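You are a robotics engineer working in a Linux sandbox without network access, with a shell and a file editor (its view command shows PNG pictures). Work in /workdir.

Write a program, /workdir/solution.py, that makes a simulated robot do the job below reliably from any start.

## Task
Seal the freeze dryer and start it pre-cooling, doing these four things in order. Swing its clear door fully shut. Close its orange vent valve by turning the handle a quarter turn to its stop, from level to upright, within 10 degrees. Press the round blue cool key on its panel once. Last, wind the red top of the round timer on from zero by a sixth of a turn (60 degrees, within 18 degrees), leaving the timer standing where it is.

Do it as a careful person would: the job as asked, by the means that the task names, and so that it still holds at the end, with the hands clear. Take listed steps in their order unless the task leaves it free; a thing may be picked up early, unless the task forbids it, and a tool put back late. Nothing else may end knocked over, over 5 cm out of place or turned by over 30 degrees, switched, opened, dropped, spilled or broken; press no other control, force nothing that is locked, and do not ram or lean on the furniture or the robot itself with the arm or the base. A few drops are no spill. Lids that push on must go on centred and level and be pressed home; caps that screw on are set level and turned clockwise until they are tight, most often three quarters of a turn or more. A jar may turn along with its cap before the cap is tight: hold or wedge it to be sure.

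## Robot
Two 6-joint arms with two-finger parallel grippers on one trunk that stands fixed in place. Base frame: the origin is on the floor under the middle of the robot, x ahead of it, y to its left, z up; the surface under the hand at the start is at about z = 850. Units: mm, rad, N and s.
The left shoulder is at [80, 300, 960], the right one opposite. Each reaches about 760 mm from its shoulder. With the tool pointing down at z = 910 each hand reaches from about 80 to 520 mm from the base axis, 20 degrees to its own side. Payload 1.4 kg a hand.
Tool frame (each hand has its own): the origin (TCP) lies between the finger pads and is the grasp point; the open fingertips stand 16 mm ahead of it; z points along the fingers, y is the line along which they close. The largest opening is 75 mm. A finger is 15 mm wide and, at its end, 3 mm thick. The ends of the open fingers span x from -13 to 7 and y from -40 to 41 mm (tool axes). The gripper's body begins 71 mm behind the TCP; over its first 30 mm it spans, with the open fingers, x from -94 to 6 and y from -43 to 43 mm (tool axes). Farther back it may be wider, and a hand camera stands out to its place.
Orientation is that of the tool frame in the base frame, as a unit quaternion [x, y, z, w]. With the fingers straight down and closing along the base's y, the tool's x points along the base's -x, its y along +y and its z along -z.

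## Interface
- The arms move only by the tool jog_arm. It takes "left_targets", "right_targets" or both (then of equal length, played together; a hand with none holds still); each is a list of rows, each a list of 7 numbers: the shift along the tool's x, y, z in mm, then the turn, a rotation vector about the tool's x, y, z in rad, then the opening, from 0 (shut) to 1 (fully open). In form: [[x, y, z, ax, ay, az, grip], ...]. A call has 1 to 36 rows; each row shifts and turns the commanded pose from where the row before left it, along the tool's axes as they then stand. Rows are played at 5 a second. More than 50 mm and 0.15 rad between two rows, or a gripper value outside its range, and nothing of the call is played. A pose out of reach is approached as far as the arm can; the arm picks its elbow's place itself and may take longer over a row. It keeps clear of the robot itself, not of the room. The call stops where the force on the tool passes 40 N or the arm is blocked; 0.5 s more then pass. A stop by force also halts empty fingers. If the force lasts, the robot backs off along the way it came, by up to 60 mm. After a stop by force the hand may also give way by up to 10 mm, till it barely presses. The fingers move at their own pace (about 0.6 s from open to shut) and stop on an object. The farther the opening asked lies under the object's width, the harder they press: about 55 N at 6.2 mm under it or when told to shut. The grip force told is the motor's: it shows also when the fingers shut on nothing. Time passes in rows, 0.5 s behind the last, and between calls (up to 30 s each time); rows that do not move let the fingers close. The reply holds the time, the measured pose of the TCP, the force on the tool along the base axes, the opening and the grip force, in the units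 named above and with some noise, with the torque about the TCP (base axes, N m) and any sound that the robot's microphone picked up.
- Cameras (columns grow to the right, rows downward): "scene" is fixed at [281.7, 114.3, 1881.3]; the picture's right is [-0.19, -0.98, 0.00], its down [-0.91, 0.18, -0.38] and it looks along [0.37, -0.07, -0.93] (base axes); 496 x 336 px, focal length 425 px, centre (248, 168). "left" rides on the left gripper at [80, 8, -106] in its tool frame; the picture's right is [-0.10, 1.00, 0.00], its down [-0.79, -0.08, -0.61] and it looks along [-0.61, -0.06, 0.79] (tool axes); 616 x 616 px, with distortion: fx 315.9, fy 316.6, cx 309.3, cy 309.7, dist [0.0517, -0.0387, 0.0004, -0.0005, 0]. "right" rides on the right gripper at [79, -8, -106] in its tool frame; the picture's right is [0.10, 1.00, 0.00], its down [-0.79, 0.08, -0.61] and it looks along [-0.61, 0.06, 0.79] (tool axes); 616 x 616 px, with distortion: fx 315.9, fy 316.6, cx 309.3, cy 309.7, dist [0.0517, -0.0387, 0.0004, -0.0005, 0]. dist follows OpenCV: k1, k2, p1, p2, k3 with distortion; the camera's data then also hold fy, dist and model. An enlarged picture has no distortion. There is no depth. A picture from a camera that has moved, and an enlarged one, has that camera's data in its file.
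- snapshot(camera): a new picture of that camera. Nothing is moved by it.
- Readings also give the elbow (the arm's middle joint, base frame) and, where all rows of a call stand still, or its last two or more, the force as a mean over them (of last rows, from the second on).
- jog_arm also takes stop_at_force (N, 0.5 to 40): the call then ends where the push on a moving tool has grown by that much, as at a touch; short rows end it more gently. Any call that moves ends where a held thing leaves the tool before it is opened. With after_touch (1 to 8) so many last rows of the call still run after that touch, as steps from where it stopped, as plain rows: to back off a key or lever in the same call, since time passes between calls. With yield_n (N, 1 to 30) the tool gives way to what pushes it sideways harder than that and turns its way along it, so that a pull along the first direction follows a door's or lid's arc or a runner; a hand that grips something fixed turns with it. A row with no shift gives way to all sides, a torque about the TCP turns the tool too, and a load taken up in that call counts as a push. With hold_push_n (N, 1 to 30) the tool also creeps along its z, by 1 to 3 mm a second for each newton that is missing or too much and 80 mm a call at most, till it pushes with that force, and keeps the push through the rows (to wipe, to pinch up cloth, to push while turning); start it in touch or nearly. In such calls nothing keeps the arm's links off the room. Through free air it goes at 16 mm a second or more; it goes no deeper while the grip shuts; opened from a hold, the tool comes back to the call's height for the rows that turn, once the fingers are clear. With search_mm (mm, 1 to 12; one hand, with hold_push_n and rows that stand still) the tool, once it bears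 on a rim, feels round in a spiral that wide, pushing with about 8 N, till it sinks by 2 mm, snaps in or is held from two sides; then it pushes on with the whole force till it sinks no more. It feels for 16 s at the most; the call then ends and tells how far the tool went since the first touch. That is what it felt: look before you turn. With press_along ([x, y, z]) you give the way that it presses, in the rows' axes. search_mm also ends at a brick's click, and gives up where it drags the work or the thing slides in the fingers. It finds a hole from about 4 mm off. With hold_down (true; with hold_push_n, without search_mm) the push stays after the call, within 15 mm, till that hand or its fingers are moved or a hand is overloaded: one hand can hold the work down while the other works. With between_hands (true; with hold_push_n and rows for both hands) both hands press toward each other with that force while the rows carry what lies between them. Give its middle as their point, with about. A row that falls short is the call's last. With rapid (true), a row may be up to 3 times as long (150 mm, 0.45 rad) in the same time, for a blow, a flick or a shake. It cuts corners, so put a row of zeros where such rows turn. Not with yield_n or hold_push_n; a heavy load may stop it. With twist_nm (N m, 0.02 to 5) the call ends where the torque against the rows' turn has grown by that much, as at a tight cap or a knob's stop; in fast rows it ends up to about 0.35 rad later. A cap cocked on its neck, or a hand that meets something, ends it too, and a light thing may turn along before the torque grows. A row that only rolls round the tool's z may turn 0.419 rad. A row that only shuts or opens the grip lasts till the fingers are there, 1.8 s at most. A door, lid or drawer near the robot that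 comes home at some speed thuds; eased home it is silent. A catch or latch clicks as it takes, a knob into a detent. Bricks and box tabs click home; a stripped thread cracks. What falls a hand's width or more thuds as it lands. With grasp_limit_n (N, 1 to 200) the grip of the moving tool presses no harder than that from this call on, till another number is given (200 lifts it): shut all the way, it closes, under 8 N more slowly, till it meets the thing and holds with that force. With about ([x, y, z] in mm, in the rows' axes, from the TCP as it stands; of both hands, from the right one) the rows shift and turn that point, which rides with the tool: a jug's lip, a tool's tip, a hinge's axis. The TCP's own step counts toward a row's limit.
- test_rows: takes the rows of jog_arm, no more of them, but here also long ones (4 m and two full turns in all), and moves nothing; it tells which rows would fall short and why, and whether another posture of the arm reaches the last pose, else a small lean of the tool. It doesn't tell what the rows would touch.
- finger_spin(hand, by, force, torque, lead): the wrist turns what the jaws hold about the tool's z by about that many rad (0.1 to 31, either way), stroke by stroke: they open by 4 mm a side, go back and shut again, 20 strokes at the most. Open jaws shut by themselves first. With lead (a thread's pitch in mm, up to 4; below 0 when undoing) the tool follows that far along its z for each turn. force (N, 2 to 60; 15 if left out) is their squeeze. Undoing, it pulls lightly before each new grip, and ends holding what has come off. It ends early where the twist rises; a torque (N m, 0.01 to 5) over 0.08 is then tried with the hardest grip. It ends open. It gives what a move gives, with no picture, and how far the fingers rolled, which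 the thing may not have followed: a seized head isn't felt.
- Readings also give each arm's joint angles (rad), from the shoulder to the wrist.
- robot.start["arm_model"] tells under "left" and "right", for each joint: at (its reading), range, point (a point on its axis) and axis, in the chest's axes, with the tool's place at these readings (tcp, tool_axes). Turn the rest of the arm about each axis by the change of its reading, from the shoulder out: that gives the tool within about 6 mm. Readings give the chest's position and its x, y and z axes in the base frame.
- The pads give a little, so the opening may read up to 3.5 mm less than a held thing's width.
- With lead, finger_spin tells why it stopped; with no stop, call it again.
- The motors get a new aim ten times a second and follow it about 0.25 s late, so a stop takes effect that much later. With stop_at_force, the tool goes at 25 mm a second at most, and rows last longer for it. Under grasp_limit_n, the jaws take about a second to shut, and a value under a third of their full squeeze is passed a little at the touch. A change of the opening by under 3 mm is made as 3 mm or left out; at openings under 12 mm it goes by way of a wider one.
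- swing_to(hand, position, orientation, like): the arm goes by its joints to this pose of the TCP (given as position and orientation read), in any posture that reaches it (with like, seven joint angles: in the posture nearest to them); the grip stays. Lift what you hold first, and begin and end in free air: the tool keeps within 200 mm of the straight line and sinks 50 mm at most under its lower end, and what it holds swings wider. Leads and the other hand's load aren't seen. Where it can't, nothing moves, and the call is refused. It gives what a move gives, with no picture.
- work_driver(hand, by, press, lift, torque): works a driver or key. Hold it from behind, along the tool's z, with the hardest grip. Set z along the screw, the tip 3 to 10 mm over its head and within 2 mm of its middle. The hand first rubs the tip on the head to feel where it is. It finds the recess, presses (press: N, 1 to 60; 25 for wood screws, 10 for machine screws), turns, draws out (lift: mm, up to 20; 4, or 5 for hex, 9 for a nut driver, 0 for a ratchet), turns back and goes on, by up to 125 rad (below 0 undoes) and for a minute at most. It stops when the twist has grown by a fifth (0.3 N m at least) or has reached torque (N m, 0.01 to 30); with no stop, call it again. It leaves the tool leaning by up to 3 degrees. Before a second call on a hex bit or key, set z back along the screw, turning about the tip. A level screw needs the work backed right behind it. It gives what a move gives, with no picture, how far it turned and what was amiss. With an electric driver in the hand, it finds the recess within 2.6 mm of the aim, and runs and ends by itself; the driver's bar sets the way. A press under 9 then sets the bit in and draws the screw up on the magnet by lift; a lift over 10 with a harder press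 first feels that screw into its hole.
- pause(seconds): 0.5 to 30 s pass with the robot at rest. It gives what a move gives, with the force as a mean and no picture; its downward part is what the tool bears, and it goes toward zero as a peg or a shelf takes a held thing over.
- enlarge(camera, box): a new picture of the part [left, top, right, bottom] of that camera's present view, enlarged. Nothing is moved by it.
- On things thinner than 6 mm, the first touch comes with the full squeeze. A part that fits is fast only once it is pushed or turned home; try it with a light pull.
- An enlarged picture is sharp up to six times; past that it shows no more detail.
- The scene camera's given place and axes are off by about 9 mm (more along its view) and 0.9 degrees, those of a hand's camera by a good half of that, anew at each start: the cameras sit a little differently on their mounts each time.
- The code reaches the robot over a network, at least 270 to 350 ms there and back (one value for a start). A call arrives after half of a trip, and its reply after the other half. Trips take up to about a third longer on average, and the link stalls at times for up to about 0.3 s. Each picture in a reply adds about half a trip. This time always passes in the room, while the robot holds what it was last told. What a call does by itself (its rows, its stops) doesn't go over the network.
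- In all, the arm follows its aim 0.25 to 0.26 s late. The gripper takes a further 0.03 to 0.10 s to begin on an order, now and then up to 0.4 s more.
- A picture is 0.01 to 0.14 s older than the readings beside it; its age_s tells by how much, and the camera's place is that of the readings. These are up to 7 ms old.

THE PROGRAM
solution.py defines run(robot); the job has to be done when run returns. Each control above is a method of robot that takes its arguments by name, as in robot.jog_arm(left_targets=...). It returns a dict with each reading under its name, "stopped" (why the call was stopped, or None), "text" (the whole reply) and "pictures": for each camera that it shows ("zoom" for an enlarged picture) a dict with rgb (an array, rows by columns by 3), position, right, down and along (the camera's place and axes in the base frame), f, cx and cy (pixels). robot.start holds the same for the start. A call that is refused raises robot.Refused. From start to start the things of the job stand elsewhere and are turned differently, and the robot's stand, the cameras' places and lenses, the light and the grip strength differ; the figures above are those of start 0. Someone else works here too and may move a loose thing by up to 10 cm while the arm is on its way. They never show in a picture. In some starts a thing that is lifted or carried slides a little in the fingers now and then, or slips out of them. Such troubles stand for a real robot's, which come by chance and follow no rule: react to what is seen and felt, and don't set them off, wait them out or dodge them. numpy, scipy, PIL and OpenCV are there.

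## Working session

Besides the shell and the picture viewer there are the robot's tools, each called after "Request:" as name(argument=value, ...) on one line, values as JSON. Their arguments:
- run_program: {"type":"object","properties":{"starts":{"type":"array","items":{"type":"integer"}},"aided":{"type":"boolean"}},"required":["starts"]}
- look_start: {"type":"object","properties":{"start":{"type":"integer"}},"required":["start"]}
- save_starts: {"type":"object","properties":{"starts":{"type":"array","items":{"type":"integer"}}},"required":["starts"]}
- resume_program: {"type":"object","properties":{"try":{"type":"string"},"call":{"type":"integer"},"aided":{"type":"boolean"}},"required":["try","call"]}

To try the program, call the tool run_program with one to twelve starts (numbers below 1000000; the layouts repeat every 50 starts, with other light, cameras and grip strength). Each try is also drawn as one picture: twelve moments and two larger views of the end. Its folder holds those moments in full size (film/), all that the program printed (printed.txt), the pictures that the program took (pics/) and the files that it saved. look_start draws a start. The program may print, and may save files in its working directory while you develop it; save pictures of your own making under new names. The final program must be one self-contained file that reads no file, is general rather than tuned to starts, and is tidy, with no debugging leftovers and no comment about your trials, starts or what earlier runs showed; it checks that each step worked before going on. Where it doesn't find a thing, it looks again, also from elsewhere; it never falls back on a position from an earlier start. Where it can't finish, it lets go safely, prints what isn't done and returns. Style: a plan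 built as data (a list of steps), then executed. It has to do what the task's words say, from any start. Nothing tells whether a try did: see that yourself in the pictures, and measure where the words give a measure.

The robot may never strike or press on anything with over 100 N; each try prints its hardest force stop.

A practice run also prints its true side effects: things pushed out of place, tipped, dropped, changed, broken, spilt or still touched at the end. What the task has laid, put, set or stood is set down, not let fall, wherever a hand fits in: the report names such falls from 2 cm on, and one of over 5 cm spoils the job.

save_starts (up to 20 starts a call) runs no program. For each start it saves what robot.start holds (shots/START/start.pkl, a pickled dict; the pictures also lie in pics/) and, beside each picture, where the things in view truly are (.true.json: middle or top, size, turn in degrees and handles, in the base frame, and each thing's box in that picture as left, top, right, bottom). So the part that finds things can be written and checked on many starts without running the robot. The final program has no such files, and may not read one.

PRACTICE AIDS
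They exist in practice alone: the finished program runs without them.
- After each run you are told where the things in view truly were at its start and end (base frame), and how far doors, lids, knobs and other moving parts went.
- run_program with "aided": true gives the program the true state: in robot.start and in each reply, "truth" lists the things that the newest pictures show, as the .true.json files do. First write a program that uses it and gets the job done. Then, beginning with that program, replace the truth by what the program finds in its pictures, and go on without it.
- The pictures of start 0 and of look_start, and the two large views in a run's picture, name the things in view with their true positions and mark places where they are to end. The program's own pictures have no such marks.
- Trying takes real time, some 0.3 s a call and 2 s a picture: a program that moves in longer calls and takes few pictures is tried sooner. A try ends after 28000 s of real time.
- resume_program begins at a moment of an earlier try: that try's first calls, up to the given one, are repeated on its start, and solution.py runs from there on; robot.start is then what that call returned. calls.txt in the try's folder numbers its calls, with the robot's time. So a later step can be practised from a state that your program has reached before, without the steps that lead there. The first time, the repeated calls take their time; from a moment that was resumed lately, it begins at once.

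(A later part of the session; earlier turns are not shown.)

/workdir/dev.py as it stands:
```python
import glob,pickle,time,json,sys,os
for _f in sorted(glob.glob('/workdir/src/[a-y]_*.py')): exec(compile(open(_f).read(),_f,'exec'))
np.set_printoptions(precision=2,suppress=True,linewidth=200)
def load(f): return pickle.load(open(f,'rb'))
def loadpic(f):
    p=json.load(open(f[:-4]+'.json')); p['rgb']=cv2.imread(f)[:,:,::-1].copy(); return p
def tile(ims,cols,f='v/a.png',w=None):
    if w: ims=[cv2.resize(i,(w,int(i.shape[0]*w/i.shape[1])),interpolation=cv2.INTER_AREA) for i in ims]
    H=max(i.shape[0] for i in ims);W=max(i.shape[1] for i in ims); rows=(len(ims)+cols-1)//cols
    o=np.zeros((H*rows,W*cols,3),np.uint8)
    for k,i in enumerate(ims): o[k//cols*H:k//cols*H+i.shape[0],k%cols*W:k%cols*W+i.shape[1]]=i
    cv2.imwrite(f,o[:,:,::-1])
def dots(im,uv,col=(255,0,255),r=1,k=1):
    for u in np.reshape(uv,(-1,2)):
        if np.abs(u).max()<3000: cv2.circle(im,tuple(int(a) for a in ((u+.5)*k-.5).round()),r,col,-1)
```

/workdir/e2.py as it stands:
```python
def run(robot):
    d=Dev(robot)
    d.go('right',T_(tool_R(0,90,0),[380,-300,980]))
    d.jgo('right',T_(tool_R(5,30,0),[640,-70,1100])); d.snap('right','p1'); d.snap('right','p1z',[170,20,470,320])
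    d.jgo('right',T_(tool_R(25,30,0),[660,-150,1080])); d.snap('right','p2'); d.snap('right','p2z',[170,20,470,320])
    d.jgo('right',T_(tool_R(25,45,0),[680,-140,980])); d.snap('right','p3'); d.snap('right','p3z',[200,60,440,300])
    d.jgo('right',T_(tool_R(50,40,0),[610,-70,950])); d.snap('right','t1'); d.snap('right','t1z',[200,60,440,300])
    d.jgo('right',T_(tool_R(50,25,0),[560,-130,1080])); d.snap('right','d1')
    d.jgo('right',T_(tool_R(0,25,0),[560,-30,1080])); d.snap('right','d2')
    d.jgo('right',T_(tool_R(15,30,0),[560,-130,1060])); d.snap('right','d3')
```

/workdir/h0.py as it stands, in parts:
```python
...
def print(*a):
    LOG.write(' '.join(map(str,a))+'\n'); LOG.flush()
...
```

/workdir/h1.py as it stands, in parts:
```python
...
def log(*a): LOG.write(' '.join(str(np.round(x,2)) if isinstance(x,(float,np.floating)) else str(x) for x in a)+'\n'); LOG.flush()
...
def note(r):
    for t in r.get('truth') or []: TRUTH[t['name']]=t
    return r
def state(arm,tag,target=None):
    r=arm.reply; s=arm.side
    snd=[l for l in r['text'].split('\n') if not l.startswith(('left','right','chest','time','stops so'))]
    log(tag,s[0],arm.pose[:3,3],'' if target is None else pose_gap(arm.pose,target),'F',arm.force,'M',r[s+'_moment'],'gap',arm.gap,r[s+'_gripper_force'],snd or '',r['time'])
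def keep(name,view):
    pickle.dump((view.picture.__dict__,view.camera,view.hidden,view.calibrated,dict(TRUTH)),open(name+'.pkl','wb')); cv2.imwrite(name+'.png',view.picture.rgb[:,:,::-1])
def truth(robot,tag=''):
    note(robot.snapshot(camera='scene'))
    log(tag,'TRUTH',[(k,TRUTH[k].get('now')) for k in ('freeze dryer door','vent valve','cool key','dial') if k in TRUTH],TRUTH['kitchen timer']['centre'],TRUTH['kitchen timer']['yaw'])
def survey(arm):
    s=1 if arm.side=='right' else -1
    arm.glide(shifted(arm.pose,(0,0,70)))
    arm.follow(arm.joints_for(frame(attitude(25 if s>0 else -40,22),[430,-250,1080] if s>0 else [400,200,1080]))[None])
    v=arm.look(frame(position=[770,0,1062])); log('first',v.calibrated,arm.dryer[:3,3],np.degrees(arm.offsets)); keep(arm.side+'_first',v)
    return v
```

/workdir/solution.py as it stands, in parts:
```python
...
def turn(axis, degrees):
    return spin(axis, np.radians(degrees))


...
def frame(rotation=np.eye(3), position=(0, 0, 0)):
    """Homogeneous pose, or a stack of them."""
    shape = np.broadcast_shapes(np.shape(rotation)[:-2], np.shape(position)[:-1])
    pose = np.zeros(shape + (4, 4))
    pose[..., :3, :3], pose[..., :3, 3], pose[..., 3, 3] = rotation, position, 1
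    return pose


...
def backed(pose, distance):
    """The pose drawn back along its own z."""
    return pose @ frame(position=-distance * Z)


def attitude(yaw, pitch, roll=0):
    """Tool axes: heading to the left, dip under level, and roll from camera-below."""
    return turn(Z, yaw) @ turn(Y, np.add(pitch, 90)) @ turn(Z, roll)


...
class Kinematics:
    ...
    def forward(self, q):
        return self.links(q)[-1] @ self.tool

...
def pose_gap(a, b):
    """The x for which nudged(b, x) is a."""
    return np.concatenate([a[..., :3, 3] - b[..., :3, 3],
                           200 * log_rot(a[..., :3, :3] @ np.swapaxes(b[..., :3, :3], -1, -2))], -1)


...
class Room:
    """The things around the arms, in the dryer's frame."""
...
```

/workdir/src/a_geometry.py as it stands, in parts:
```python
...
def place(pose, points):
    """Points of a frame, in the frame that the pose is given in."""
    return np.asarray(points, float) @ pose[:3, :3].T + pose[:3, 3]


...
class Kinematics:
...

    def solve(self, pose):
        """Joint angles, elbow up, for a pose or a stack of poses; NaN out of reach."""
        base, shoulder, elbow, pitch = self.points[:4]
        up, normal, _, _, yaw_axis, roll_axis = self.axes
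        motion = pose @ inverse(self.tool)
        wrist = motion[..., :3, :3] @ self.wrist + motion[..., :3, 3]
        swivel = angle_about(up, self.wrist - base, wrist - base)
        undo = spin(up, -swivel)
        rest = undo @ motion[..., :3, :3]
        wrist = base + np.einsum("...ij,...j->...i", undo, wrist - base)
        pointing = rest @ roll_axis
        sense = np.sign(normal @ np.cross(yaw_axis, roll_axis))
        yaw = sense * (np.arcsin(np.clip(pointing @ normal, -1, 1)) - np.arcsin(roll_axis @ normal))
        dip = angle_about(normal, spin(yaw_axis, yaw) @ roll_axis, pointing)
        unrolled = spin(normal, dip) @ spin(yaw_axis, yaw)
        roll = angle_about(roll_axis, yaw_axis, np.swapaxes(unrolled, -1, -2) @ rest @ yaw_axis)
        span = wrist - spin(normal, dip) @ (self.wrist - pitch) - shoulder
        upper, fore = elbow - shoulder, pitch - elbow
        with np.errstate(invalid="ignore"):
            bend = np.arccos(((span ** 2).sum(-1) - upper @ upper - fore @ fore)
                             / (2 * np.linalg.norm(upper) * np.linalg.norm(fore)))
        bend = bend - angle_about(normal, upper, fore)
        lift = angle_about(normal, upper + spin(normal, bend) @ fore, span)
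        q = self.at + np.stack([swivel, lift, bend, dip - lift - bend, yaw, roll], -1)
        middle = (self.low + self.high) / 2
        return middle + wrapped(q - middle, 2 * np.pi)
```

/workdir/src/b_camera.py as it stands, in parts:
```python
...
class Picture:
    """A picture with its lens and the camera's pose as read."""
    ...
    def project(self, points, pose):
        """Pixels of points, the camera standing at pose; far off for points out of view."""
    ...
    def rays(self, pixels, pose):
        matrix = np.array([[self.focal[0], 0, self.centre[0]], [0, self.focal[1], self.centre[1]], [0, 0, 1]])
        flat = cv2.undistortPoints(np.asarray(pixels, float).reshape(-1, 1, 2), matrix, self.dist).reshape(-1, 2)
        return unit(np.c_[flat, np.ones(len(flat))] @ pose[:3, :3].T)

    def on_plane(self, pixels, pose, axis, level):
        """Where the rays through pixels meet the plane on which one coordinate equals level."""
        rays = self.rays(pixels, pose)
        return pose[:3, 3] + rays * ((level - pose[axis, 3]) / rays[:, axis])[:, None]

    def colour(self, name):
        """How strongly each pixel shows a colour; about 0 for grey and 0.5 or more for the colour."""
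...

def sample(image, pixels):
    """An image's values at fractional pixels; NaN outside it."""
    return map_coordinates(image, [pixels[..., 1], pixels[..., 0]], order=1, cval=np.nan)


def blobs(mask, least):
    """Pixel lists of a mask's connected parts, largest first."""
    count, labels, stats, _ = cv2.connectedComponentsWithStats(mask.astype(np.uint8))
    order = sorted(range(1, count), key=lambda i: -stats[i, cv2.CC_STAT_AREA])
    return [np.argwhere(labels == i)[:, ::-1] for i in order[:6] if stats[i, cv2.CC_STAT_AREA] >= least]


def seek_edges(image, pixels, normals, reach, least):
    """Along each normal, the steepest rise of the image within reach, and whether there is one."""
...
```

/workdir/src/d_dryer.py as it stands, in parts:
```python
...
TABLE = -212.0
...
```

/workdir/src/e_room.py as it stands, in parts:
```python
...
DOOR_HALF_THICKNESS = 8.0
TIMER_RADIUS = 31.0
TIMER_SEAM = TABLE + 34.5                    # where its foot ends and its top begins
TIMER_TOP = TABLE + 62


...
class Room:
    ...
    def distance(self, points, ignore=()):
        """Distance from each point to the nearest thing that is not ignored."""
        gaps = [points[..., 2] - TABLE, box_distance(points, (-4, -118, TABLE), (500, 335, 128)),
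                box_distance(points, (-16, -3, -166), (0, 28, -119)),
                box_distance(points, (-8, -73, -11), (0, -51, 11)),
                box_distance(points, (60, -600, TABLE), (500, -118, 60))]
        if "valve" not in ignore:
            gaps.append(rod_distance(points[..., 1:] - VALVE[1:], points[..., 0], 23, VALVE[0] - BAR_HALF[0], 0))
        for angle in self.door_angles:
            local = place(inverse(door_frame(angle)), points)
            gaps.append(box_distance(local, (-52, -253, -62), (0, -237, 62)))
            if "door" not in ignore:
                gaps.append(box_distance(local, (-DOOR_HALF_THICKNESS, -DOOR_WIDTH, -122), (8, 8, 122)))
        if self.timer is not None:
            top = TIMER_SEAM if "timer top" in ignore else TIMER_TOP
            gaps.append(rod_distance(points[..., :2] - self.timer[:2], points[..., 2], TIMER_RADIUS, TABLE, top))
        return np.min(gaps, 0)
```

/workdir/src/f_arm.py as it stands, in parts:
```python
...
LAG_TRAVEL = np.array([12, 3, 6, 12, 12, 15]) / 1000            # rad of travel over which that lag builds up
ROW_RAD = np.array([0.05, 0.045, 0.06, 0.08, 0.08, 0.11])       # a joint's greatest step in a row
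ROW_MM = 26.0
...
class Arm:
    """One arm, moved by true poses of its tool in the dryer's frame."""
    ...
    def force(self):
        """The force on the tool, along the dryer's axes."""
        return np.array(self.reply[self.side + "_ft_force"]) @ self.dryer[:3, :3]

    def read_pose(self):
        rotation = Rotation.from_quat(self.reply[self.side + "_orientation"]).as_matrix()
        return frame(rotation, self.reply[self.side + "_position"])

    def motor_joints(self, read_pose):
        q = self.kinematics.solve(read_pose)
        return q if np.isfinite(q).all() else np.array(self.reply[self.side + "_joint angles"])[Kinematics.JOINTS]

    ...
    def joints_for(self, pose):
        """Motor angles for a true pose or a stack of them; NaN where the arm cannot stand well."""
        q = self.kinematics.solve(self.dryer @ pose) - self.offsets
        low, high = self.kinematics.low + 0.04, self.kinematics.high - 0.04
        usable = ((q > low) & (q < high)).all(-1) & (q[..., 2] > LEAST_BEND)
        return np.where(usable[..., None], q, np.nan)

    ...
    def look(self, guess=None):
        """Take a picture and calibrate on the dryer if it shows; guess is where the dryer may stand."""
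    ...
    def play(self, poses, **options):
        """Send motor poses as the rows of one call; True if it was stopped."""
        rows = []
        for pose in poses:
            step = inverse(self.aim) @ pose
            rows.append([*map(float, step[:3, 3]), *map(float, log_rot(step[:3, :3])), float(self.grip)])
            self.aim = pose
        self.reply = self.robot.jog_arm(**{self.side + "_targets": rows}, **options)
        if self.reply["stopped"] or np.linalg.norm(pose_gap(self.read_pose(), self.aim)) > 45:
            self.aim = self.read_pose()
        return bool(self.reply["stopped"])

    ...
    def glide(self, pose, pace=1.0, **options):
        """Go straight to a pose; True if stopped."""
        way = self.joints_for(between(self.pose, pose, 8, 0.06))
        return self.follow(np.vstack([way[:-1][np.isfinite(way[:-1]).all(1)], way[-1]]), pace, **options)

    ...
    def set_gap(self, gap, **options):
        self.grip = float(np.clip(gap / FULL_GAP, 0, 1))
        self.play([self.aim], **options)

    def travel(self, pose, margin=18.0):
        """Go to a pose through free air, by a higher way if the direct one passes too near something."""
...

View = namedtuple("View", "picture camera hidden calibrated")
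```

View /workdir/v/a.png

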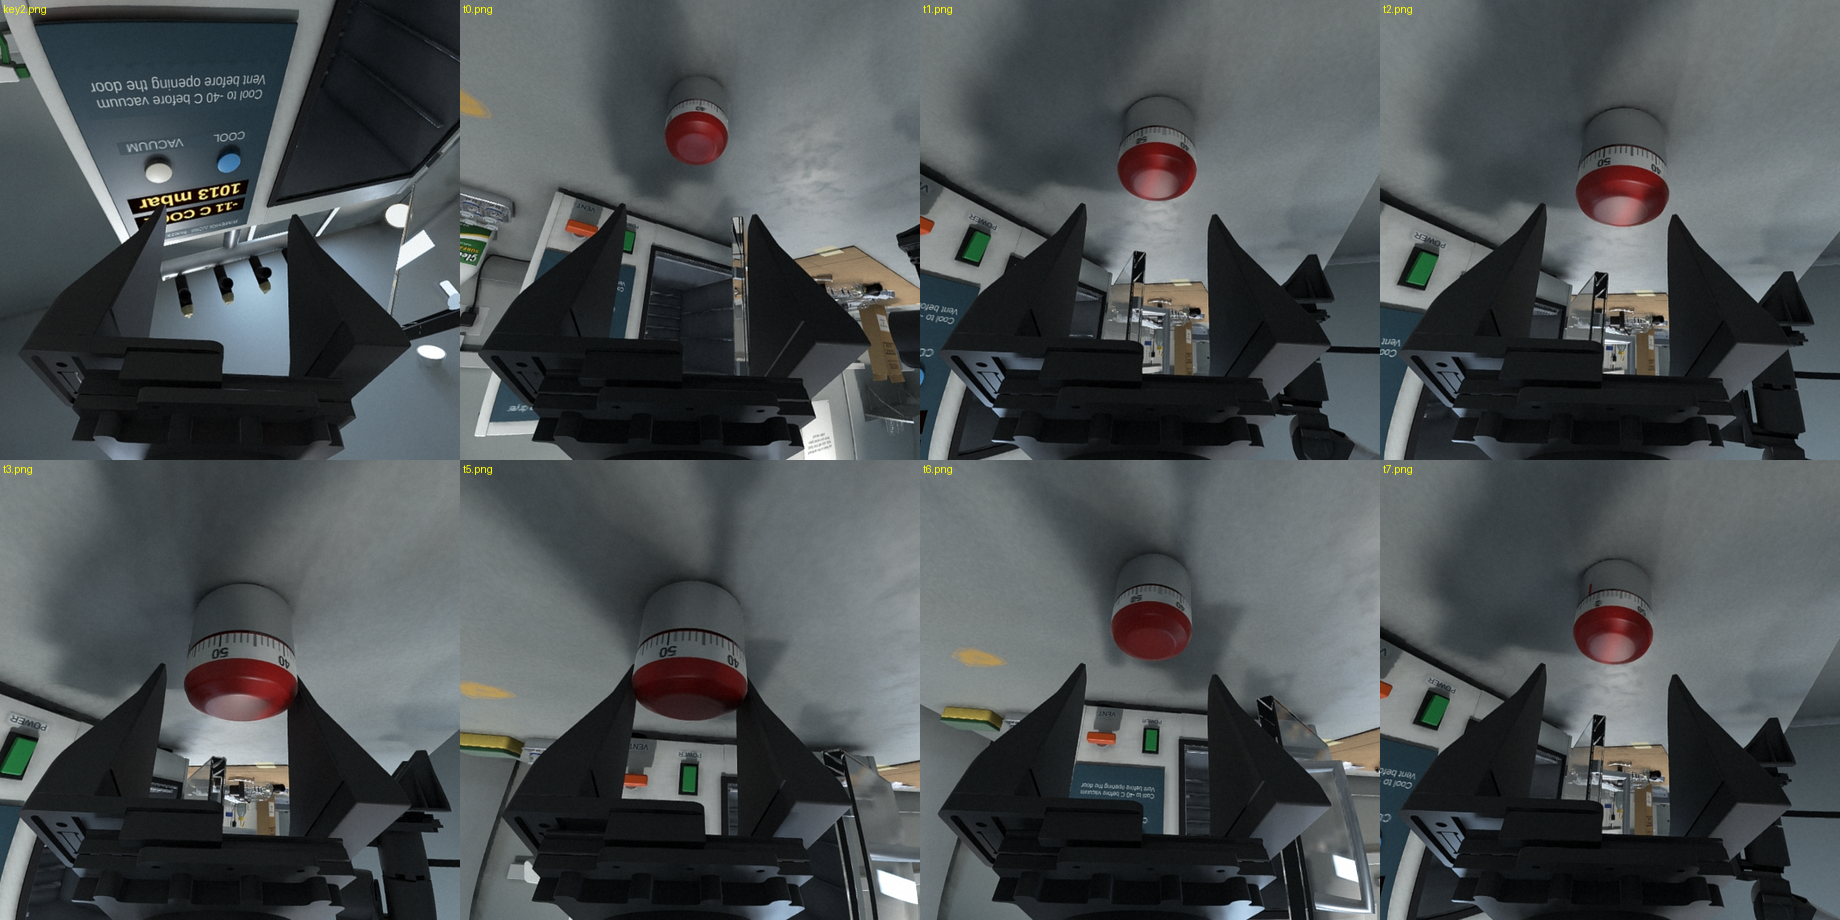

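```bash
cd /workdir && cat >> dev.py <<'EOF'
def loadview(f):
    d,cam,hid,cal,T=load(f); p=Picture.__new__(Picture); p.__dict__.update(d); return View(p,cam,hid,cal),T
EOF
cat > r3.py <<'EOF'
exec(open('dev.py').read())
from scipy.spatial import ConvexHull
ang=np.radians(np.arange(0,360,5))
def ring(r,z): return np.c_[r*np.cos(ang),r*np.sin(ang),np.full(len(ang),z)]
names=['t0','t1','t2','t3','t6','t7']
V=[loadview(f'runs/012_start12/{n}.pkl')[0] for n in names]
def outline(v,c,prof):
    pts=np.vstack([ring(r,z) for r,z in prof])+c
    px=v.picture.project(pts,v.camera); h=ConvexHull(px).vertices; return px[h]
dirs=np.c_[np.cos(ang),np.sin(ang)]
obs=[]
for v in V:
    red=v.picture.colour('red'); b=blobs(cv2.morphologyEx((red>0.22).astype(np.uint8),cv2.MORPH_OPEN,np.ones((7,7))),200)
    b=[x for x in b if abs(x.mean(0)[0]-315)<60][0]
    obs.append((b@dirs.T).max(0)+0.3)
def prof(x): return [(x[0],47),(x[1],x[2]),(x[3],x[4]),(x[5],61)]
def mis(x):
    out=[]
    for i,v in enumerate(V):
        out.append((outline(v,x[6+3*i:9+3*i],prof(x))@dirs.T).max(0)-obs[i])
    return np.r_[np.concatenate(out),(x[0]-31)*5,(x[8::3]+212)/3]
x0=np.r_[31,31,52,27,57,20,np.tile([-262,-12,-212],6)]
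f=least_squares(mis,x0,loss='soft_l1'); print(f.x[:6],f.x[6:].reshape(-1,3),np.std(f.fun))
ims=[]
for i in (0,1,3,5):
    v=V[i]; c=f.x[6+3*i:9+3*i]; m=v.picture.project(c+[0,0,35],v.camera).astype(int); k=3; o=m-[100,110]
    im=cv2.resize(v.picture.rgb[max(o[1],0):o[1]+220,o[0]:o[0]+200],None,fx=k,fy=k,interpolation=cv2.INTER_CUBIC); o[1]=max(o[1],0)
    im=np.clip(im*1.6,0,255).astype(np.uint8)
    for r,z in prof(f.x)+[(31,34.5),(31,0)]: dots(im,v.picture.project(ring(r,z)[::2]+c,v.camera)-o,(0,255,0),1,k)
    ims.append(im)
tile(ims,4,w=460)
EOF
python3 r3.py; grep -h -o '"kitchen timer"[^}]*"size": *\[[^]]*\]' shots/*/pics/000_scene.true.json | sed 's/.*size//' | sort | uniq -c
```

```text
[31.06 30.36 50.27 28.78 54.   10.86] [[-262.69   -9.85 -212.12]
 [-263.1   -12.2  -211.12]
 [-263.55   -9.27 -211.3 ]
 [-263.38   -9.52 -210.43]
 [-258.73  -12.27 -211.64]
 [-260.28  -13.58 -211.19]] 0.5020972191799465
     20 ": [62.0, 62.0, 34.0]
```

View /workdir/v/a.png

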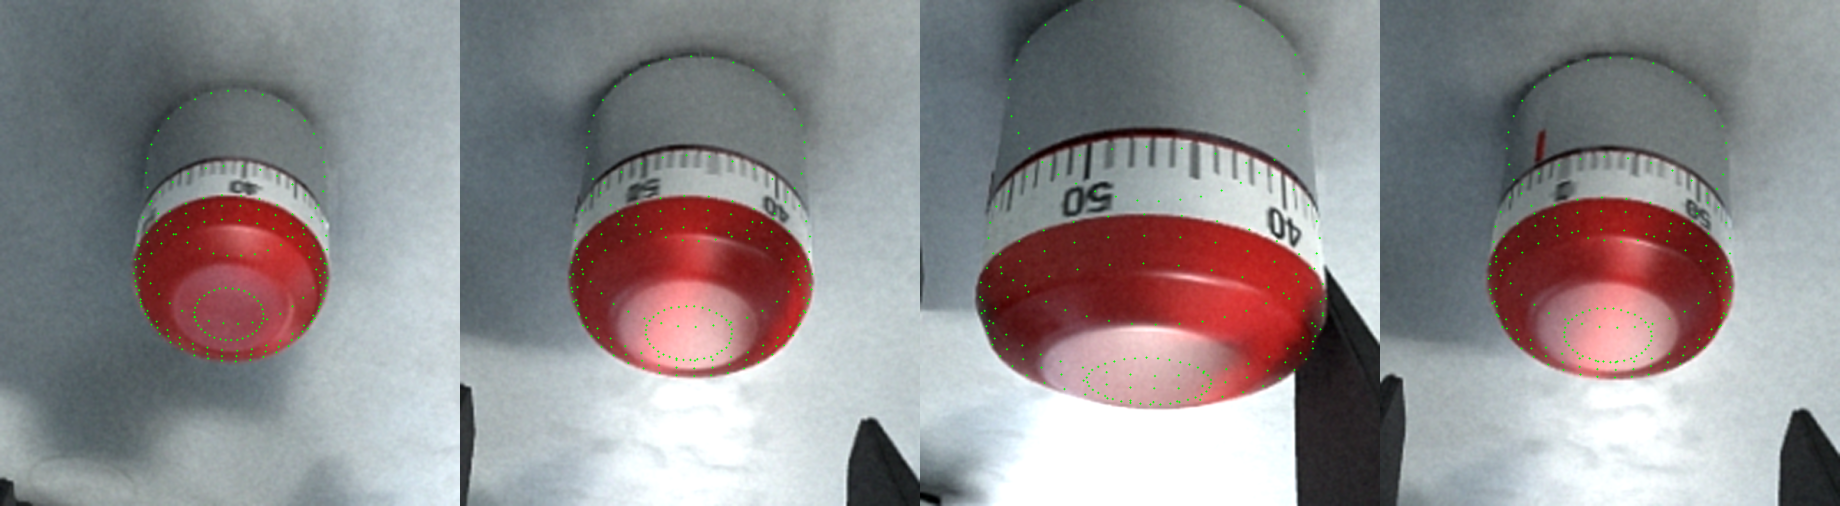

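```bash
cd /workdir && cat > src/d_timer.py <<'EOF'


# ---------------------------------------------------------------- the timer
# Its place is the middle of its underside; heights are measured from there.

TIMER_RADIUS = 31.0
TIMER_SEAM = 34.5       # where its foot ends and its top begins
TIMER_HEIGHT = 62.0
CAP_PROFILE = ((31.0, 47.0), (28.4, 54.6), (17.0, 61.0))     # radius and height of the red part's edges


def ring(radius, height, angles=np.arange(0, 360, 5)):
    return np.stack(np.broadcast_arrays(radius * np.cos(np.radians(angles)), radius * np.sin(np.radians(angles)),
                                        height), -1)


CAP = np.vstack([ring(*edge) for edge in CAP_PROFILE])


def fit_timer(view, guess):
    """The timer's place from the outline of its red cap, or None if no such cap is there."""
    picture, camera = view.picture, view.camera
    red, normals, timer = np.clip(picture.colour("red"), 0, 0.4), ring(1, 0)[:, :2], guess
    size = np.ptp(picture.project(CAP + guess, camera), axis=0).max()
    for reach in np.maximum(np.round(size * np.array([0.25, 0.15, 0.08, 0.04, 0.02])), 2):
        rim = CAP[np.argmax(picture.project(CAP + timer, camera) @ normals.T, 0)]
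        edges, found = seek_edges(-red, picture.project(rim + timer, camera), normals, reach, 0.04)
        use = found & (sample(view.hidden.astype(np.float32), edges) == 0)
        if use.sum() < 25:
            return None

        def misfit(x):
            miss = ((picture.project(rim[use] + x, camera) - edges[use]) * normals[use]).sum(1)
            return np.r_[miss, (x[2] - guess[2]) * reach / 40]

        fit = least_squares(misfit, timer, loss="cauchy", f_scale=reach / 3, max_nfev=12)
        timer = fit.x
    good = (np.abs(fit.fun[:-1]) < 0.6 + size / 200).sum() >= 36
    return timer if good and abs(timer[2] - guess[2]) < 0.15 * np.linalg.norm(guess - camera[:3, 3]) + 15 else None


def spot_timer(view, table):
    """The timer's place on a table of the given height, or None."""
    red = cv2.morphologyEx((view.picture.colour("red") > 0.25).astype(np.uint8), cv2.MORPH_OPEN, np.ones((3, 3)))
    for blob in blobs(red, 40):
        middle = (blob.min(0) + blob.max(0)) / 2
        guess = view.picture.on_plane([middle], view.camera, 2, table + 53)[0] - 53 * Z
        if view.picture.rays([middle], view.camera)[0, 2] < -0.1:
            timer = fit_timer(view, guess)
            if timer is not None:
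                return timer
    return None
EOF
python3 - <<'EOF'
s=open('src/e_room.py').read()
s=s.replace("""TIMER_RADIUS = 31.0
TIMER_SEAM = TABLE + 34.5                    # where its foot ends and its top begins
TIMER_TOP = TABLE + 62
""","")
s=s.replace("""top = TIMER_SEAM if "timer top" in ignore else TIMER_TOP""","""top = TABLE + (TIMER_SEAM if "timer top" in ignore else TIMER_HEIGHT)""")
open('src/e_room.py','w').write(s)
s=open('src/a_geometry.py').read()
s=s.replace('''    def solve(self, pose):''','''    def torques(self, q, force):
        """Joint torques (N m) that make the tool push with a force."""
        links = self.links(q)
        tool = place(links[-1], self.tool[:3, 3])
        return np.array([link[:3, :3] @ axis @ np.cross(tool - place(link, point), force)
                         for link, point, axis in zip(links, self.points, self.axes)]) / 1000

    def solve(self, pose):''')
open('src/a_geometry.py','w').write(s)
s=open('src/f_arm.py').read()
s=s.replace('''View = namedtuple("View", "picture camera hidden calibrated")
''','').rstrip()+'\n'
open('src/f_arm.py','w').write(s)
s=open('src/b_camera.py').read()
s=s.replace('''def sample(image''','''View = namedtuple("View", "picture camera hidden calibrated")


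def sample(image''')
open('src/b_camera.py','w').write(s)
EOF
cat > r4.py <<'EOF'
exec(open('dev.py').read())
for f in ['012_start12/'+n for n in ('t0','t1','t2','t3','t4','t5','t6','t7','right_first')]+['010_start12/'+n for n in ('left_first','door_open','valve0','valve3')]:
    v=loadview(f'runs/{f}.pkl')[0]; t0=time.time(); print(f,spot_timer(v,TABLE),round(time.time()-t0,2))
for n in range(20):
    s=load(f'shots/{n}/start.pkl'); t={x['name']:x for x in json.load(open(f'shots/{n}/pics/000_scene.true.json'))['things']}
    p=Picture(s['pictures']['scene']); r=spot_timer(View(p,p.read,np.zeros(p.light.shape,np.uint8),False),850)
    c=np.array(t['kitchen timer']['centre'])-[0,0,17]
    print(n,None if r is None else (r-c, p.on_plane(p.project([r+53*Z],p.read),p.read,2,903)[0]-53*Z-c))
EOF
python3 r4.py
```

```text
012_start12/t0 [-262.57   -9.85 -212.24] 0.03
012_start12/t1 [-262.94  -11.92 -211.41] 0.02
012_start12/t2 [-263.57   -9.39 -211.23] 0.02
012_start12/t3 [-261.7    -7.69 -212.07] 0.02
012_start12/t4 None 0.02
012_start12/t5 None 0.02
012_start12/t6 [-259.07  -12.29 -211.25] 0.02
012_start12/t7 [-260.15  -13.36 -211.4 ] 0.02
012_start12/right_first [-258.13  -10.99 -211.94] 0.02
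010_start12/left_first [-253.61  -18.77 -210.25] 0.02
010_start12/door_open None 0.02
010_start12/valve0 None 0.0
010_start12/valve3 None 0.0
0 (array([5.19, 3.89, 1.81]), array([5.9 , 3.72, 0.  ]))
1 (array([-15.68,  16.05,  -3.11]), array([-15.18,  15.04,   0.  ]))
2 (array([ 10.99, -14.9 ,  -8.03]), array([  8.3 , -12.95,   0.  ]))
3 (array([ 2.03,  0.79, 16.96]), array([ 6.1 , -0.98,  0.  ]))
4 (array([14.08, 13.73,  3.91]), array([14.7, 12.6,  0. ]))
5 (array([ 1.35,  6.19, -5.16]), array([0.67, 7.54, 0.  ]))
6 (array([  0.8 , -13.49,  27.92]), array([  6.03, -17.83,   0.  ]))
7 (array([ 10.91,  -7.98, -16.64]), array([ 5.64, -3.65,  0.  ]))
8 (array([-12.9 ,  13.09,  -4.41]), array([-13.92,  13.31,   0.  ]))
9 (array([  0.02, -14.95,   5.84]), array([  0.58, -16.15,   0.  ]))
10 (array([  0.2 ,  40.43, -11.55]), array([-3.39, 41.64, -0.  ]))
11 (array([-21.12,   7.14,   8.9 ]), array([-18.81,   7.16,   0.  ]))
12 (array([ 2.72, 18.96, 17.27]), array([ 7.  , 17.74,  0.  ]))
13 (array([ 2.03, 12.09,  7.01]), array([ 4.36, 10.98,  0.  ]))
14 (array([-24.47,  -0.27,   2.96]), array([-24.09,  -0.5 ,   0.  ]))
15 (array([28.22,  5.29, -3.25]), array([26.85,  6.07,  0.  ]))
16 (array([ -3.6 ,  -3.35, -32.1 ]), array([ 0.24, -2.8 ,  0.  ]))
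17 (array([17.36,  2.7 ,  5.47]), array([18.44,  0.91,  0.  ]))
18 (array([ 6.77,  2.55, -5.61]), array([5.42, 4.15, 0.  ]))
19 (array([-3.55,  1.77, -3.43]), array([-4.12,  2.37,  0.  ]))
```

```bash
cd /workdir && python3 - <<'EOF'
s=open('src/f_arm.py').read()
s=s.replace('''ROW_RAD =''','''STIFFNESS = np.array([80, 80, 80, 20, 10, 10.0])                # N m / rad
ROW_RAD =''')
open('src/f_arm.py','w').write(s)
EOF
cat > e9.py <<'EOF'
DATA=[]
def rec(arm):
    q=arm.joints; k=arm.kinematics; r=arm.reply; s=arm.side
    tau=k.torques(q,np.array(r[s+'_ft_force']))+np.array([l[:3,:3]@a for l,a in zip(k.links(q),k.axes)])@r[s+'_moment']
    d=arm.motor_joints(arm.aim)-q; DATA.append((q,d,tau)); pickle.dump(DATA,open('data.pkl','wb'))
    log('   d',(d*1000).round(),'tau',(tau*100).round())
def run(robot):
    note(robot.start); room=Room(); R=Arm(robot,'right',room); room.door_angles=[40]
    v=survey(R); room.timer=spot_timer(v,TABLE); log('timer',room.timer)
    R.travel(frame(attitude(15,25),[-170,-110,-20])); R.look()
    def tp(a,back=0): return backed(frame(attitude(29+32-a,64),room.timer+[0,0,56]),back)
    R.travel(tp(0,90)); v=R.look(); room.timer=spot_timer(v,TABLE); log('timer',room.timer)
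    R.glide(tp(0,40),0.5); v=R.look(); room.timer=spot_timer(v,TABLE); log('timer',room.timer)
    R.glide(tp(0),0.4); state(R,'at',tp(0)); rec(R); keep('t3',R.look()); truth(robot)
    R.set_gap(0,grasp_limit_n=30); state(R,'grip',tp(0)); rec(R); truth(robot)
    q0=R.joints; P0=R.pose; last=0
    def aim(q,f): return R.kinematics.forward(q+R.kinematics.torques(q,-f*Z)/STIFFNESS)
    for f in (3,6,9,12):
        R.play([aim(q0,x) for x in np.linspace(last,f,6)[1:]]); last=f; R.reply=robot.pause(seconds=1.0); state(R,'press%d'%f,P0); rec(R)
    truth(robot); keep('t4',R.look())
    def turned(a): return frame(turn(Z,-a)@P0[:3,:3],P0[:3,3])
    for a0,a1 in ((0,20),(20,40),(40,60)):
        R.play([aim(R.joints_for(turned(a)),12) for a in np.linspace(a0,a1,9)[1:]]); R.reply=robot.pause(seconds=1.0); state(R,'turn',turned(a1)); rec(R); truth(robot)
    keep('t5',R.look()); q1=R.joints_for(turned(60))
    R.play([aim(q1,x) for x in np.linspace(12,0,9)[1:]]); state(R,'eased',turned(60)); rec(R); truth(robot)
    R.set_gap(75); state(R,'open'); truth(robot); R.glide(tp(60,70),0.5); keep('t6',R.look()); truth(robot)
EOF
cat src/[a-y]_*.py h1.py e9.py > solution.py
```

```text
(no output)
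```

Request:
run_program(starts=[12], aided=true)

```text
start 12: the program crashed; ended at 20 s after 7 calls; force stops 0; side effects: none; picture: runs/013_start12/film.png
truly, at the start (base frame, mm): freeze dryer door middle [700.0, 179.0, 1030.0], turned to 40.0 degrees (shut 0.0, open 115.0); vent valve middle [775.0, -100.0, 928.0], turned to 90.0 degrees (shut 0.0, open 90.0); cool key middle [796.0, -32.0, 1062.0], slid to -0.0 (shut 0.0, open 2.0); dial middle [542.0, -46.0, 898.0], turned to 0.0 degrees (shut 0.0, open 355.0); kitchen timer middle [542.0, -46.0, 867.0], turned 58.0 degrees; left cupboard door middle [429.0, 264.0, 460.0], turned to 0.0 degrees (shut 0.0, open 108.0); right cupboard door middle [429.0, -164.0, 460.0], turned to 0.0 degrees (shut 0.0, open 108.0)
truly, at the end (base frame, mm): freeze dryer door middle [700.0, 179.0, 1030.0], turned to 40.0 degrees (shut 0.0, open 115.0); vent valve middle [775.0, -100.0, 928.0], turned to 90.0 degrees (shut 0.0, open 90.0); cool key middle [796.0, -32.0, 1062.0], slid to -0.0 (shut 0.0, open 2.0); dial middle [542.0, -46.0, 898.0], turned to 0.0 degrees (shut 0.0, open 355.0); vacuum key middle [796.0, -94.0, 1062.0], slid to -0.0 (shut 0.0, open 2.0); kitchen timer middle [542.0, -46.0, 867.0], turned 58.0 degrees; freeze dryer power switch middle [793.0, -20.0, 920.0], turned to -11.0 degrees (shut 11.0, open -11.0); empty glass vial middle [930.0, -236.0, 874.0], turned -90.0 degrees; empty glass vial middle [930.0, -270.0, 874.0], turned -90.0 degrees; empty glass vial middle [930.0, -304.0, 874.0], turned -90.0 degrees; empty vial tray middle [950.0, -270.0, 861.0], turned -90.0 degrees; empty glass vial middle [970.0, -236.0, 874.0], turned -90.0 degrees; empty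 glass vial middle [970.0, -270.0, 874.0], turned -90.0 degrees; empty glass vial middle [970.0, -304.0, 874.0], turned -90.0 degrees; left cupboard door middle [429.0, 264.0, 460.0], turned to 0.0 degrees (shut 0.0, open 108.0); sponge middle [940.0, -400.0, 866.0]
truly, parts that move: freeze dryer door turns from 0 (shut) to 115 (open) degrees: 40 at the start, 40 to 40 on the way, 40 at the end; vent valve turns from 0 (shut) to 90 (open) degrees: 90 at the start, 90 to 90 on the way, 90 at the end; cool key slides from 0 (shut) to 2 (open) mm: -0 at the start, -0 to -0 on the way, -0 at the end; dial turns from 0 (shut) to 355 (open) degrees: 0 at the start, 0 to 0 on the way, 0 at the end; left cupboard door turns from 0 (shut) to 108 (open) degrees: 0 at the start, 0 to 0 on the way, 0 at the end; right cupboard door turns from 0 (shut) to 108 (open) degrees: 0 at the start, 0 to 0 on the way, 0 at the end; vacuum key slides from 0 (shut) to 2 (open) mm: -0 at the start, -0 to -0 on the way, -0 at the end; freeze dryer power switch turns from 11 (shut) to -11 (open) degrees: -11 at the start, -11 to -11 on the way, -11 at the end
Traceback (most recent call last):
  File "solution.py", line 771, in run
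    R.travel(tp(0,90)); v=R.look(); room.timer=spot_timer(v,TABLE); log('timer',room.timer)
    ~~~~~~~~^^^^^^^^^^
  File "solution.py", line 713, in travel
    raise Unfinished("a pose is out of the arm's reach")
<run_path>.Unfinished: a pose is out of the arm's reach
```

```bash
cd /workdir && sed -i 's/attitude(29+32-a,64)/attitude(29+32-a,56)/; s/room.timer+\[0,0,56\]/room.timer+[0,0,54]/' e9.py && cat src/[a-y]_*.py h1.py e9.py > solution.py
```

```text
(no output)
```

Request:
run_program(starts=[12], aided=true)

```text
start 12: the program crashed; ended at 51 s after 26 calls; force stops 0; side effects: timer/top is still touched; picture: runs/014_start12/film.png
truly, at the start (base frame, mm): freeze dryer door middle [700.0, 179.0, 1030.0], turned to 40.0 degrees (shut 0.0, open 115.0); vent valve middle [775.0, -100.0, 928.0], turned to 90.0 degrees (shut 0.0, open 90.0); cool key middle [796.0, -32.0, 1062.0], slid to -0.0 (shut 0.0, open 2.0); dial middle [542.0, -46.0, 898.0], turned to 0.0 degrees (shut 0.0, open 355.0); kitchen timer middle [542.0, -46.0, 867.0], turned 58.0 degrees; left cupboard door middle [429.0, 264.0, 460.0], turned to 0.0 degrees (shut 0.0, open 108.0); right cupboard door middle [429.0, -164.0, 460.0], turned to 0.0 degrees (shut 0.0, open 108.0)
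truly, at the end (base frame, mm): freeze dryer door middle [700.0, 179.0, 1030.0], turned to 40.0 degrees (shut 0.0, open 115.0); vent valve middle [775.0, -100.0, 928.0], turned to 90.0 degrees (shut 0.0, open 90.0); cool key middle [796.0, -32.0, 1062.0], slid to -0.0 (shut 0.0, open 2.0); dial middle [543.0, -47.0, 898.0], turned to 0.3 degrees (shut 0.0, open 355.0); kitchen timer middle [543.0, -47.0, 867.0], turned 57.0 degrees; freeze dryer power switch middle [793.0, -20.0, 920.0], turned to -11.0 degrees (shut 11.0, open -11.0); vacuum key middle [796.0, -94.0, 1062.0], slid to -0.0 (shut 0.0, open 2.0); left cupboard door middle [429.0, 264.0, 460.0], turned to 0.0 degrees (shut 0.0, open 108.0); empty glass vial middle [930.0, -236.0, 874.0], turned -90.0 degrees; empty glass vial middle [930.0, -270.0, 874.0], turned -90.0 degrees
truly, parts that move: freeze dryer door turns from 0 (shut) to 115 (open) degrees: 40 at the start, 40 to 40 on the way, 40 at the end; vent valve turns from 0 (shut) to 90 (open) degrees: 90 at the start, 90 to 90 on the way, 90 at the end; cool key slides from 0 (shut) to 2 (open) mm: -0 at the start, -0 to -0 on the way, -0 at the end; dial turns from 0 (shut) to 355 (open) degrees: 0 at the start, 0 to 0.3 on the way, 0.3 at the end; left cupboard door turns from 0 (shut) to 108 (open) degrees: 0 at the start, 0 to 0 on the way, 0 at the end; right cupboard door turns from 0 (shut) to 108 (open) degrees: 0 at the start, 0 to 0 on the way, 0 at the end; vacuum key slides from 0 (shut) to 2 (open) mm: -0 at the start, -0 to -0 on the way, -0 at the end; freeze dryer power switch turns from 11 (shut) to -11 (open) degrees: -11 at the start, -11 to -11 on the way, -11 at the end
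Traceback (most recent call last):
  File "solution.py", line 778, in run
    R.play([aim(q0,x) for x in np.linspace(last,f,6)[1:]]); last=f; R.reply=robot.pause(seconds=1.0); state(R,'press%d'%f,P0); rec(R)
    ~~~~~~^^^^^^^^^^^^^^^^^^^^^^^^^^^^^^^^^^^^^^^^^^^^^^^^
  File "solution.py", line 660, in play
    self.reply = self.robot.jog_arm(**{self.side + "_targets": rows}, **options)
                 ~~~~~~~~~~~~~~~~~~^^^^^^^^^^^^^^^^^^^^^^^^^^^^^^^^^^^^^^^^^^^^^
Refused: row 1 steps farther than a row can; nothing moved
```

```bash
cd /workdir/runs/014_start12 && cat log.txt | sed "s/('freeze dryer door', 40.0), ('vent valve', 90.0), //" | cut -c1-220; cd ../..; python3 -c "
exec(open('dev.py').read())
D=load('runs/014_start12/data.pkl'); d=np.array([x[1] for x in D]); t=np.array([x[2] for x in D])
for j in range(6): print(j,np.polyfit(d[:,j],t[:,j],1))
"
```

```text
first True [ 804.7  -32.4 1062.8] [-0.2 -0.4  1.1 -0.8 -0.2  1. ]
timer [-258.1  -11.2 -212.2]
timer [-258.5  -11.9 -210.6]
timer [-259.7  -10.5 -210.6]
at r [-258.6  -10.  -152.4] [ 1.1  0.5  4.3  1.  -2.   0.4] F [-3.5 -2.4 -0.1] M [0.02, 0.04, 0.04] gap 75.1 0.1  34.0
   d [ 4. 15. -4. -6.  6.  7.] tau [-21.  28. 102.  98.   0.   8.]
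 TRUTH [('cool key', -0.0), ('dial', 0.0)] [542.0, -46.0, 867.0] 58.0
grip r [-257.2   -8.  -155.8] [ 2.5  2.5  0.9  0.9 -1.5 -0.1] F [-0.2 -0.7  0.6] M [0.05, 0.05, 0.06] gap 60.9 30.1  38.7
   d [ 1.  2.  8. -5.  4.  2.] tau [-23. -27.  -7.   8.  -2.  -2.]
 TRUTH [('cool key', -0.0), ('dial', 0.3)] [543.0, -47.0, 867.0] 57.0
press3 r [-257.1   -8.7 -156.3] [ 0.1 -0.7 -0.5 -0.6  1.1 -0. ] F [1.9 0.6 3. ] M [-0.02, 0.03, -0.03] gap 60.9 30.4  43.0
   d [ 1. 13. 25.  0.  9.  1.] tau [ -24. -166. -142.  -66.    1.   -3.]
press6 r [-257.5   -8.7 -157.3] [-0.3 -0.7 -1.5 -0.7  0.6 -0.5] F [-2.8 -0.8  3.9] M [0.03, 0.07, 0.04] gap 60.9 30.6  46.6
   d [ 0. 38. 24. 25. 15. -1.] tau [  38. -187.  -60.   38.  -30.   10.]
press9 r [-257.3   -8.8 -158.1] [-0.1 -0.8 -2.3 -1.3  0.9 -0.7] F [-0.  -0.5  9.1] M [-0.06, 0.13, 0.03] gap 60.9 30.6  50.3
   d [ 1. -1.  1. -1.  0.  0.] tau [ -21. -468. -286.  -57.  -20.    1.]
0 [-82.19   0.02]
1 [25.72 -1.99]
2 [-22.57  -0.54]
3 [3.85 0.03]
4 [-9.2  -0.04]
5 [2.77 0.02]
```

```bash
cd /workdir && grep -rhoE "(stopped in row|row [0-9]+[^']{0,40}(short|reach)|fell short|falls short|out of reach)[^']*" runs/*/printed.txt runs/*/log.txt | sed -E 's/[0-9]+/N/g' | sort | uniq -c | cut -c1-420
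```

```text
      1 stopped in row N (right hand): the arm was blocked; the commanded pose is now the measured one
      1 stopped in row N (right hand): the arm was blocked; the commanded pose is now the measured one [
      3 stopped in row N (right hand): the force on the tool passed its limit at N N (the readings are from after the stop); the commanded pose is now the measured one
```

```bash
cd /workdir && grep -rhi "measured\|as far as\|short" runs/*/printed.txt | sed -E 's/[0-9]+/N/g' | cut -c1-420 | sort | uniq -c | head; grep -n "text" h0.py e1.py e2.py | head -5
```

```text
      1  r p [ N.N  -N.N N.N] err [-N.N -N.N  N. ] [ N.N -N.N  N.N] F [N.N, N.N, N.N] M [-N.N, N.N, N.N] gap N.N stopped in row N (right hand): the arm was blocked; the commanded pose is now the measured one ['stops so far: N', 'stopped in row N (right hand): the arm was blocked; the commanded pose is now the measured one'] N.N
      1 IK short N.N [ N.N  N.N  N.    N.N  N.N  N.N -N.N]
      1 IK short N.N [N.N N.N N.   N.N N.N N.N N.N]
h0.py:13:        snd=[l for l in r['text'].split('\n') if not l.startswith(('left','right','chest','time'))]
e1.py:15:    print(r['text']); print(r.keys())
e1.py:17:    r=robot.snapshot(camera='right'); print(r['text']); print(r.keys())
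```

```bash
cd /workdir && python3 - <<'EOF'
s=open('src/f_arm.py').read()
s=s.replace('''if self.reply["stopped"] or np.linalg.norm(pose_gap(self.read_pose(), self.aim)) > 45:''','''if self.reply["stopped"] or "commanded pose is now" in self.reply["text"]:''')
open('src/f_arm.py','w').write(s)
s=open('e9.py').read()
s+='''    R.travel(frame(attitude(20,10),[-120,-150,0])); R.play([R.aim@frame(position=[0,0,10*i]) for i in range(1,3)]); log(R.reply['text'])
    R.travel(frame(attitude(-20,10),[-120,-350,100])); R.play([R.aim@frame(position=[0,0,10*i]) for i in range(1,22)]); log(R.reply['text'],R.reply['stopped'])
    r=robot.jog_arm(right_targets=[[0,0,-10,0,0,0,1]]*2); log(r['text'])
'''
open('e9.py','w').write(s)
EOF
cat src/[a-y]_*.py h1.py e9.py > solution.py
```

```text
(no output)
```

Request:
run_program(starts=[12], aided=true)

```text
start 12: the program ran to its end; ended at 99 s after 54 calls; force stops 0; side effects: none; picture: runs/015_start12/film.png
truly, at the start (base frame, mm): freeze dryer door middle [700.0, 179.0, 1030.0], turned to 40.0 degrees (shut 0.0, open 115.0); vent valve middle [775.0, -100.0, 928.0], turned to 90.0 degrees (shut 0.0, open 90.0); cool key middle [796.0, -32.0, 1062.0], slid to -0.0 (shut 0.0, open 2.0); dial middle [542.0, -46.0, 898.0], turned to 0.0 degrees (shut 0.0, open 355.0); kitchen timer middle [542.0, -46.0, 867.0], turned 58.0 degrees; left cupboard door middle [429.0, 264.0, 460.0], turned to 0.0 degrees (shut 0.0, open 108.0); right cupboard door middle [429.0, -164.0, 460.0], turned to 0.0 degrees (shut 0.0, open 108.0)
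truly, at the end (base frame, mm): freeze dryer door middle [700.0, 179.0, 1030.0], turned to 40.0 degrees (shut 0.0, open 115.0); vent valve middle [775.0, -100.0, 928.0], turned to 90.0 degrees (shut 0.0, open 90.0); cool key middle [796.0, -32.0, 1062.0], slid to -0.0 (shut 0.0, open 2.0); dial middle [543.0, -45.0, 898.0], turned to 57.2 degrees (shut 0.0, open 355.0); vacuum key middle [796.0, -94.0, 1062.0], slid to -0.0 (shut 0.0, open 2.0); sponge middle [940.0, -400.0, 866.0]; empty glass vial middle [930.0, -304.0, 874.0], turned -90.0 degrees; kitchen timer middle [543.0, -45.0, 867.0], turned 57.0 degrees; empty glass vial middle [930.0, -270.0, 874.0], turned -90.0 degrees; empty glass vial middle [930.0, -236.0, 874.0], turned -90.0 degrees; empty glass vial middle [970.0, -304.0, 874.0], turned -90.0 degrees; empty vial tray middle [950.0, -270.0, 861.0], turned -90.0 degrees; empty glass vial middle [970.0, -270.0, 874.0], turned -90.0 degrees; empty glass vial middle [970.0, -236.0, 874.0], turned -90.0 degrees; spray bottle trigger middle [1110.0, -263.0, 1075.0], turned to -0.0 degrees (shut 0.0, open 20.0); left cupboard door middle [429.0, 264.0, 460.0], turned to 0.0 degrees (shut 0.0, open 108.0)
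truly, parts that move: freeze dryer door turns from 0 (shut) to 115 (open) degrees: 40 at the start, 40 to 40 on the way, 40 at the end; vent valve turns from 0 (shut) to 90 (open) degrees: 90 at the start, 90 to 90 on the way, 90 at the end; cool key slides from 0 (shut) to 2 (open) mm: -0 at the start, -0 to -0 on the way, -0 at the end; dial turns from 0 (shut) to 355 (open) degrees: 0 at the start, 0 to 59.7 on the way, 57.2 at the end; left cupboard door turns from 0 (shut) to 108 (open) degrees: 0 at the start, 0 to 0 on the way, 0 at the end; right cupboard door turns from 0 (shut) to 108 (open) degrees: 0 at the start, 0 to 0 on the way, 0 at the end; vacuum key slides from 0 (shut) to 2 (open) mm: -0 at the start, -0 to -0 on the way, -0 at the end; freeze dryer power switch turns from 11 (shut) to -11 (open) degrees: -11 at the start, -11 to -11 on the way, -11 at the end
```

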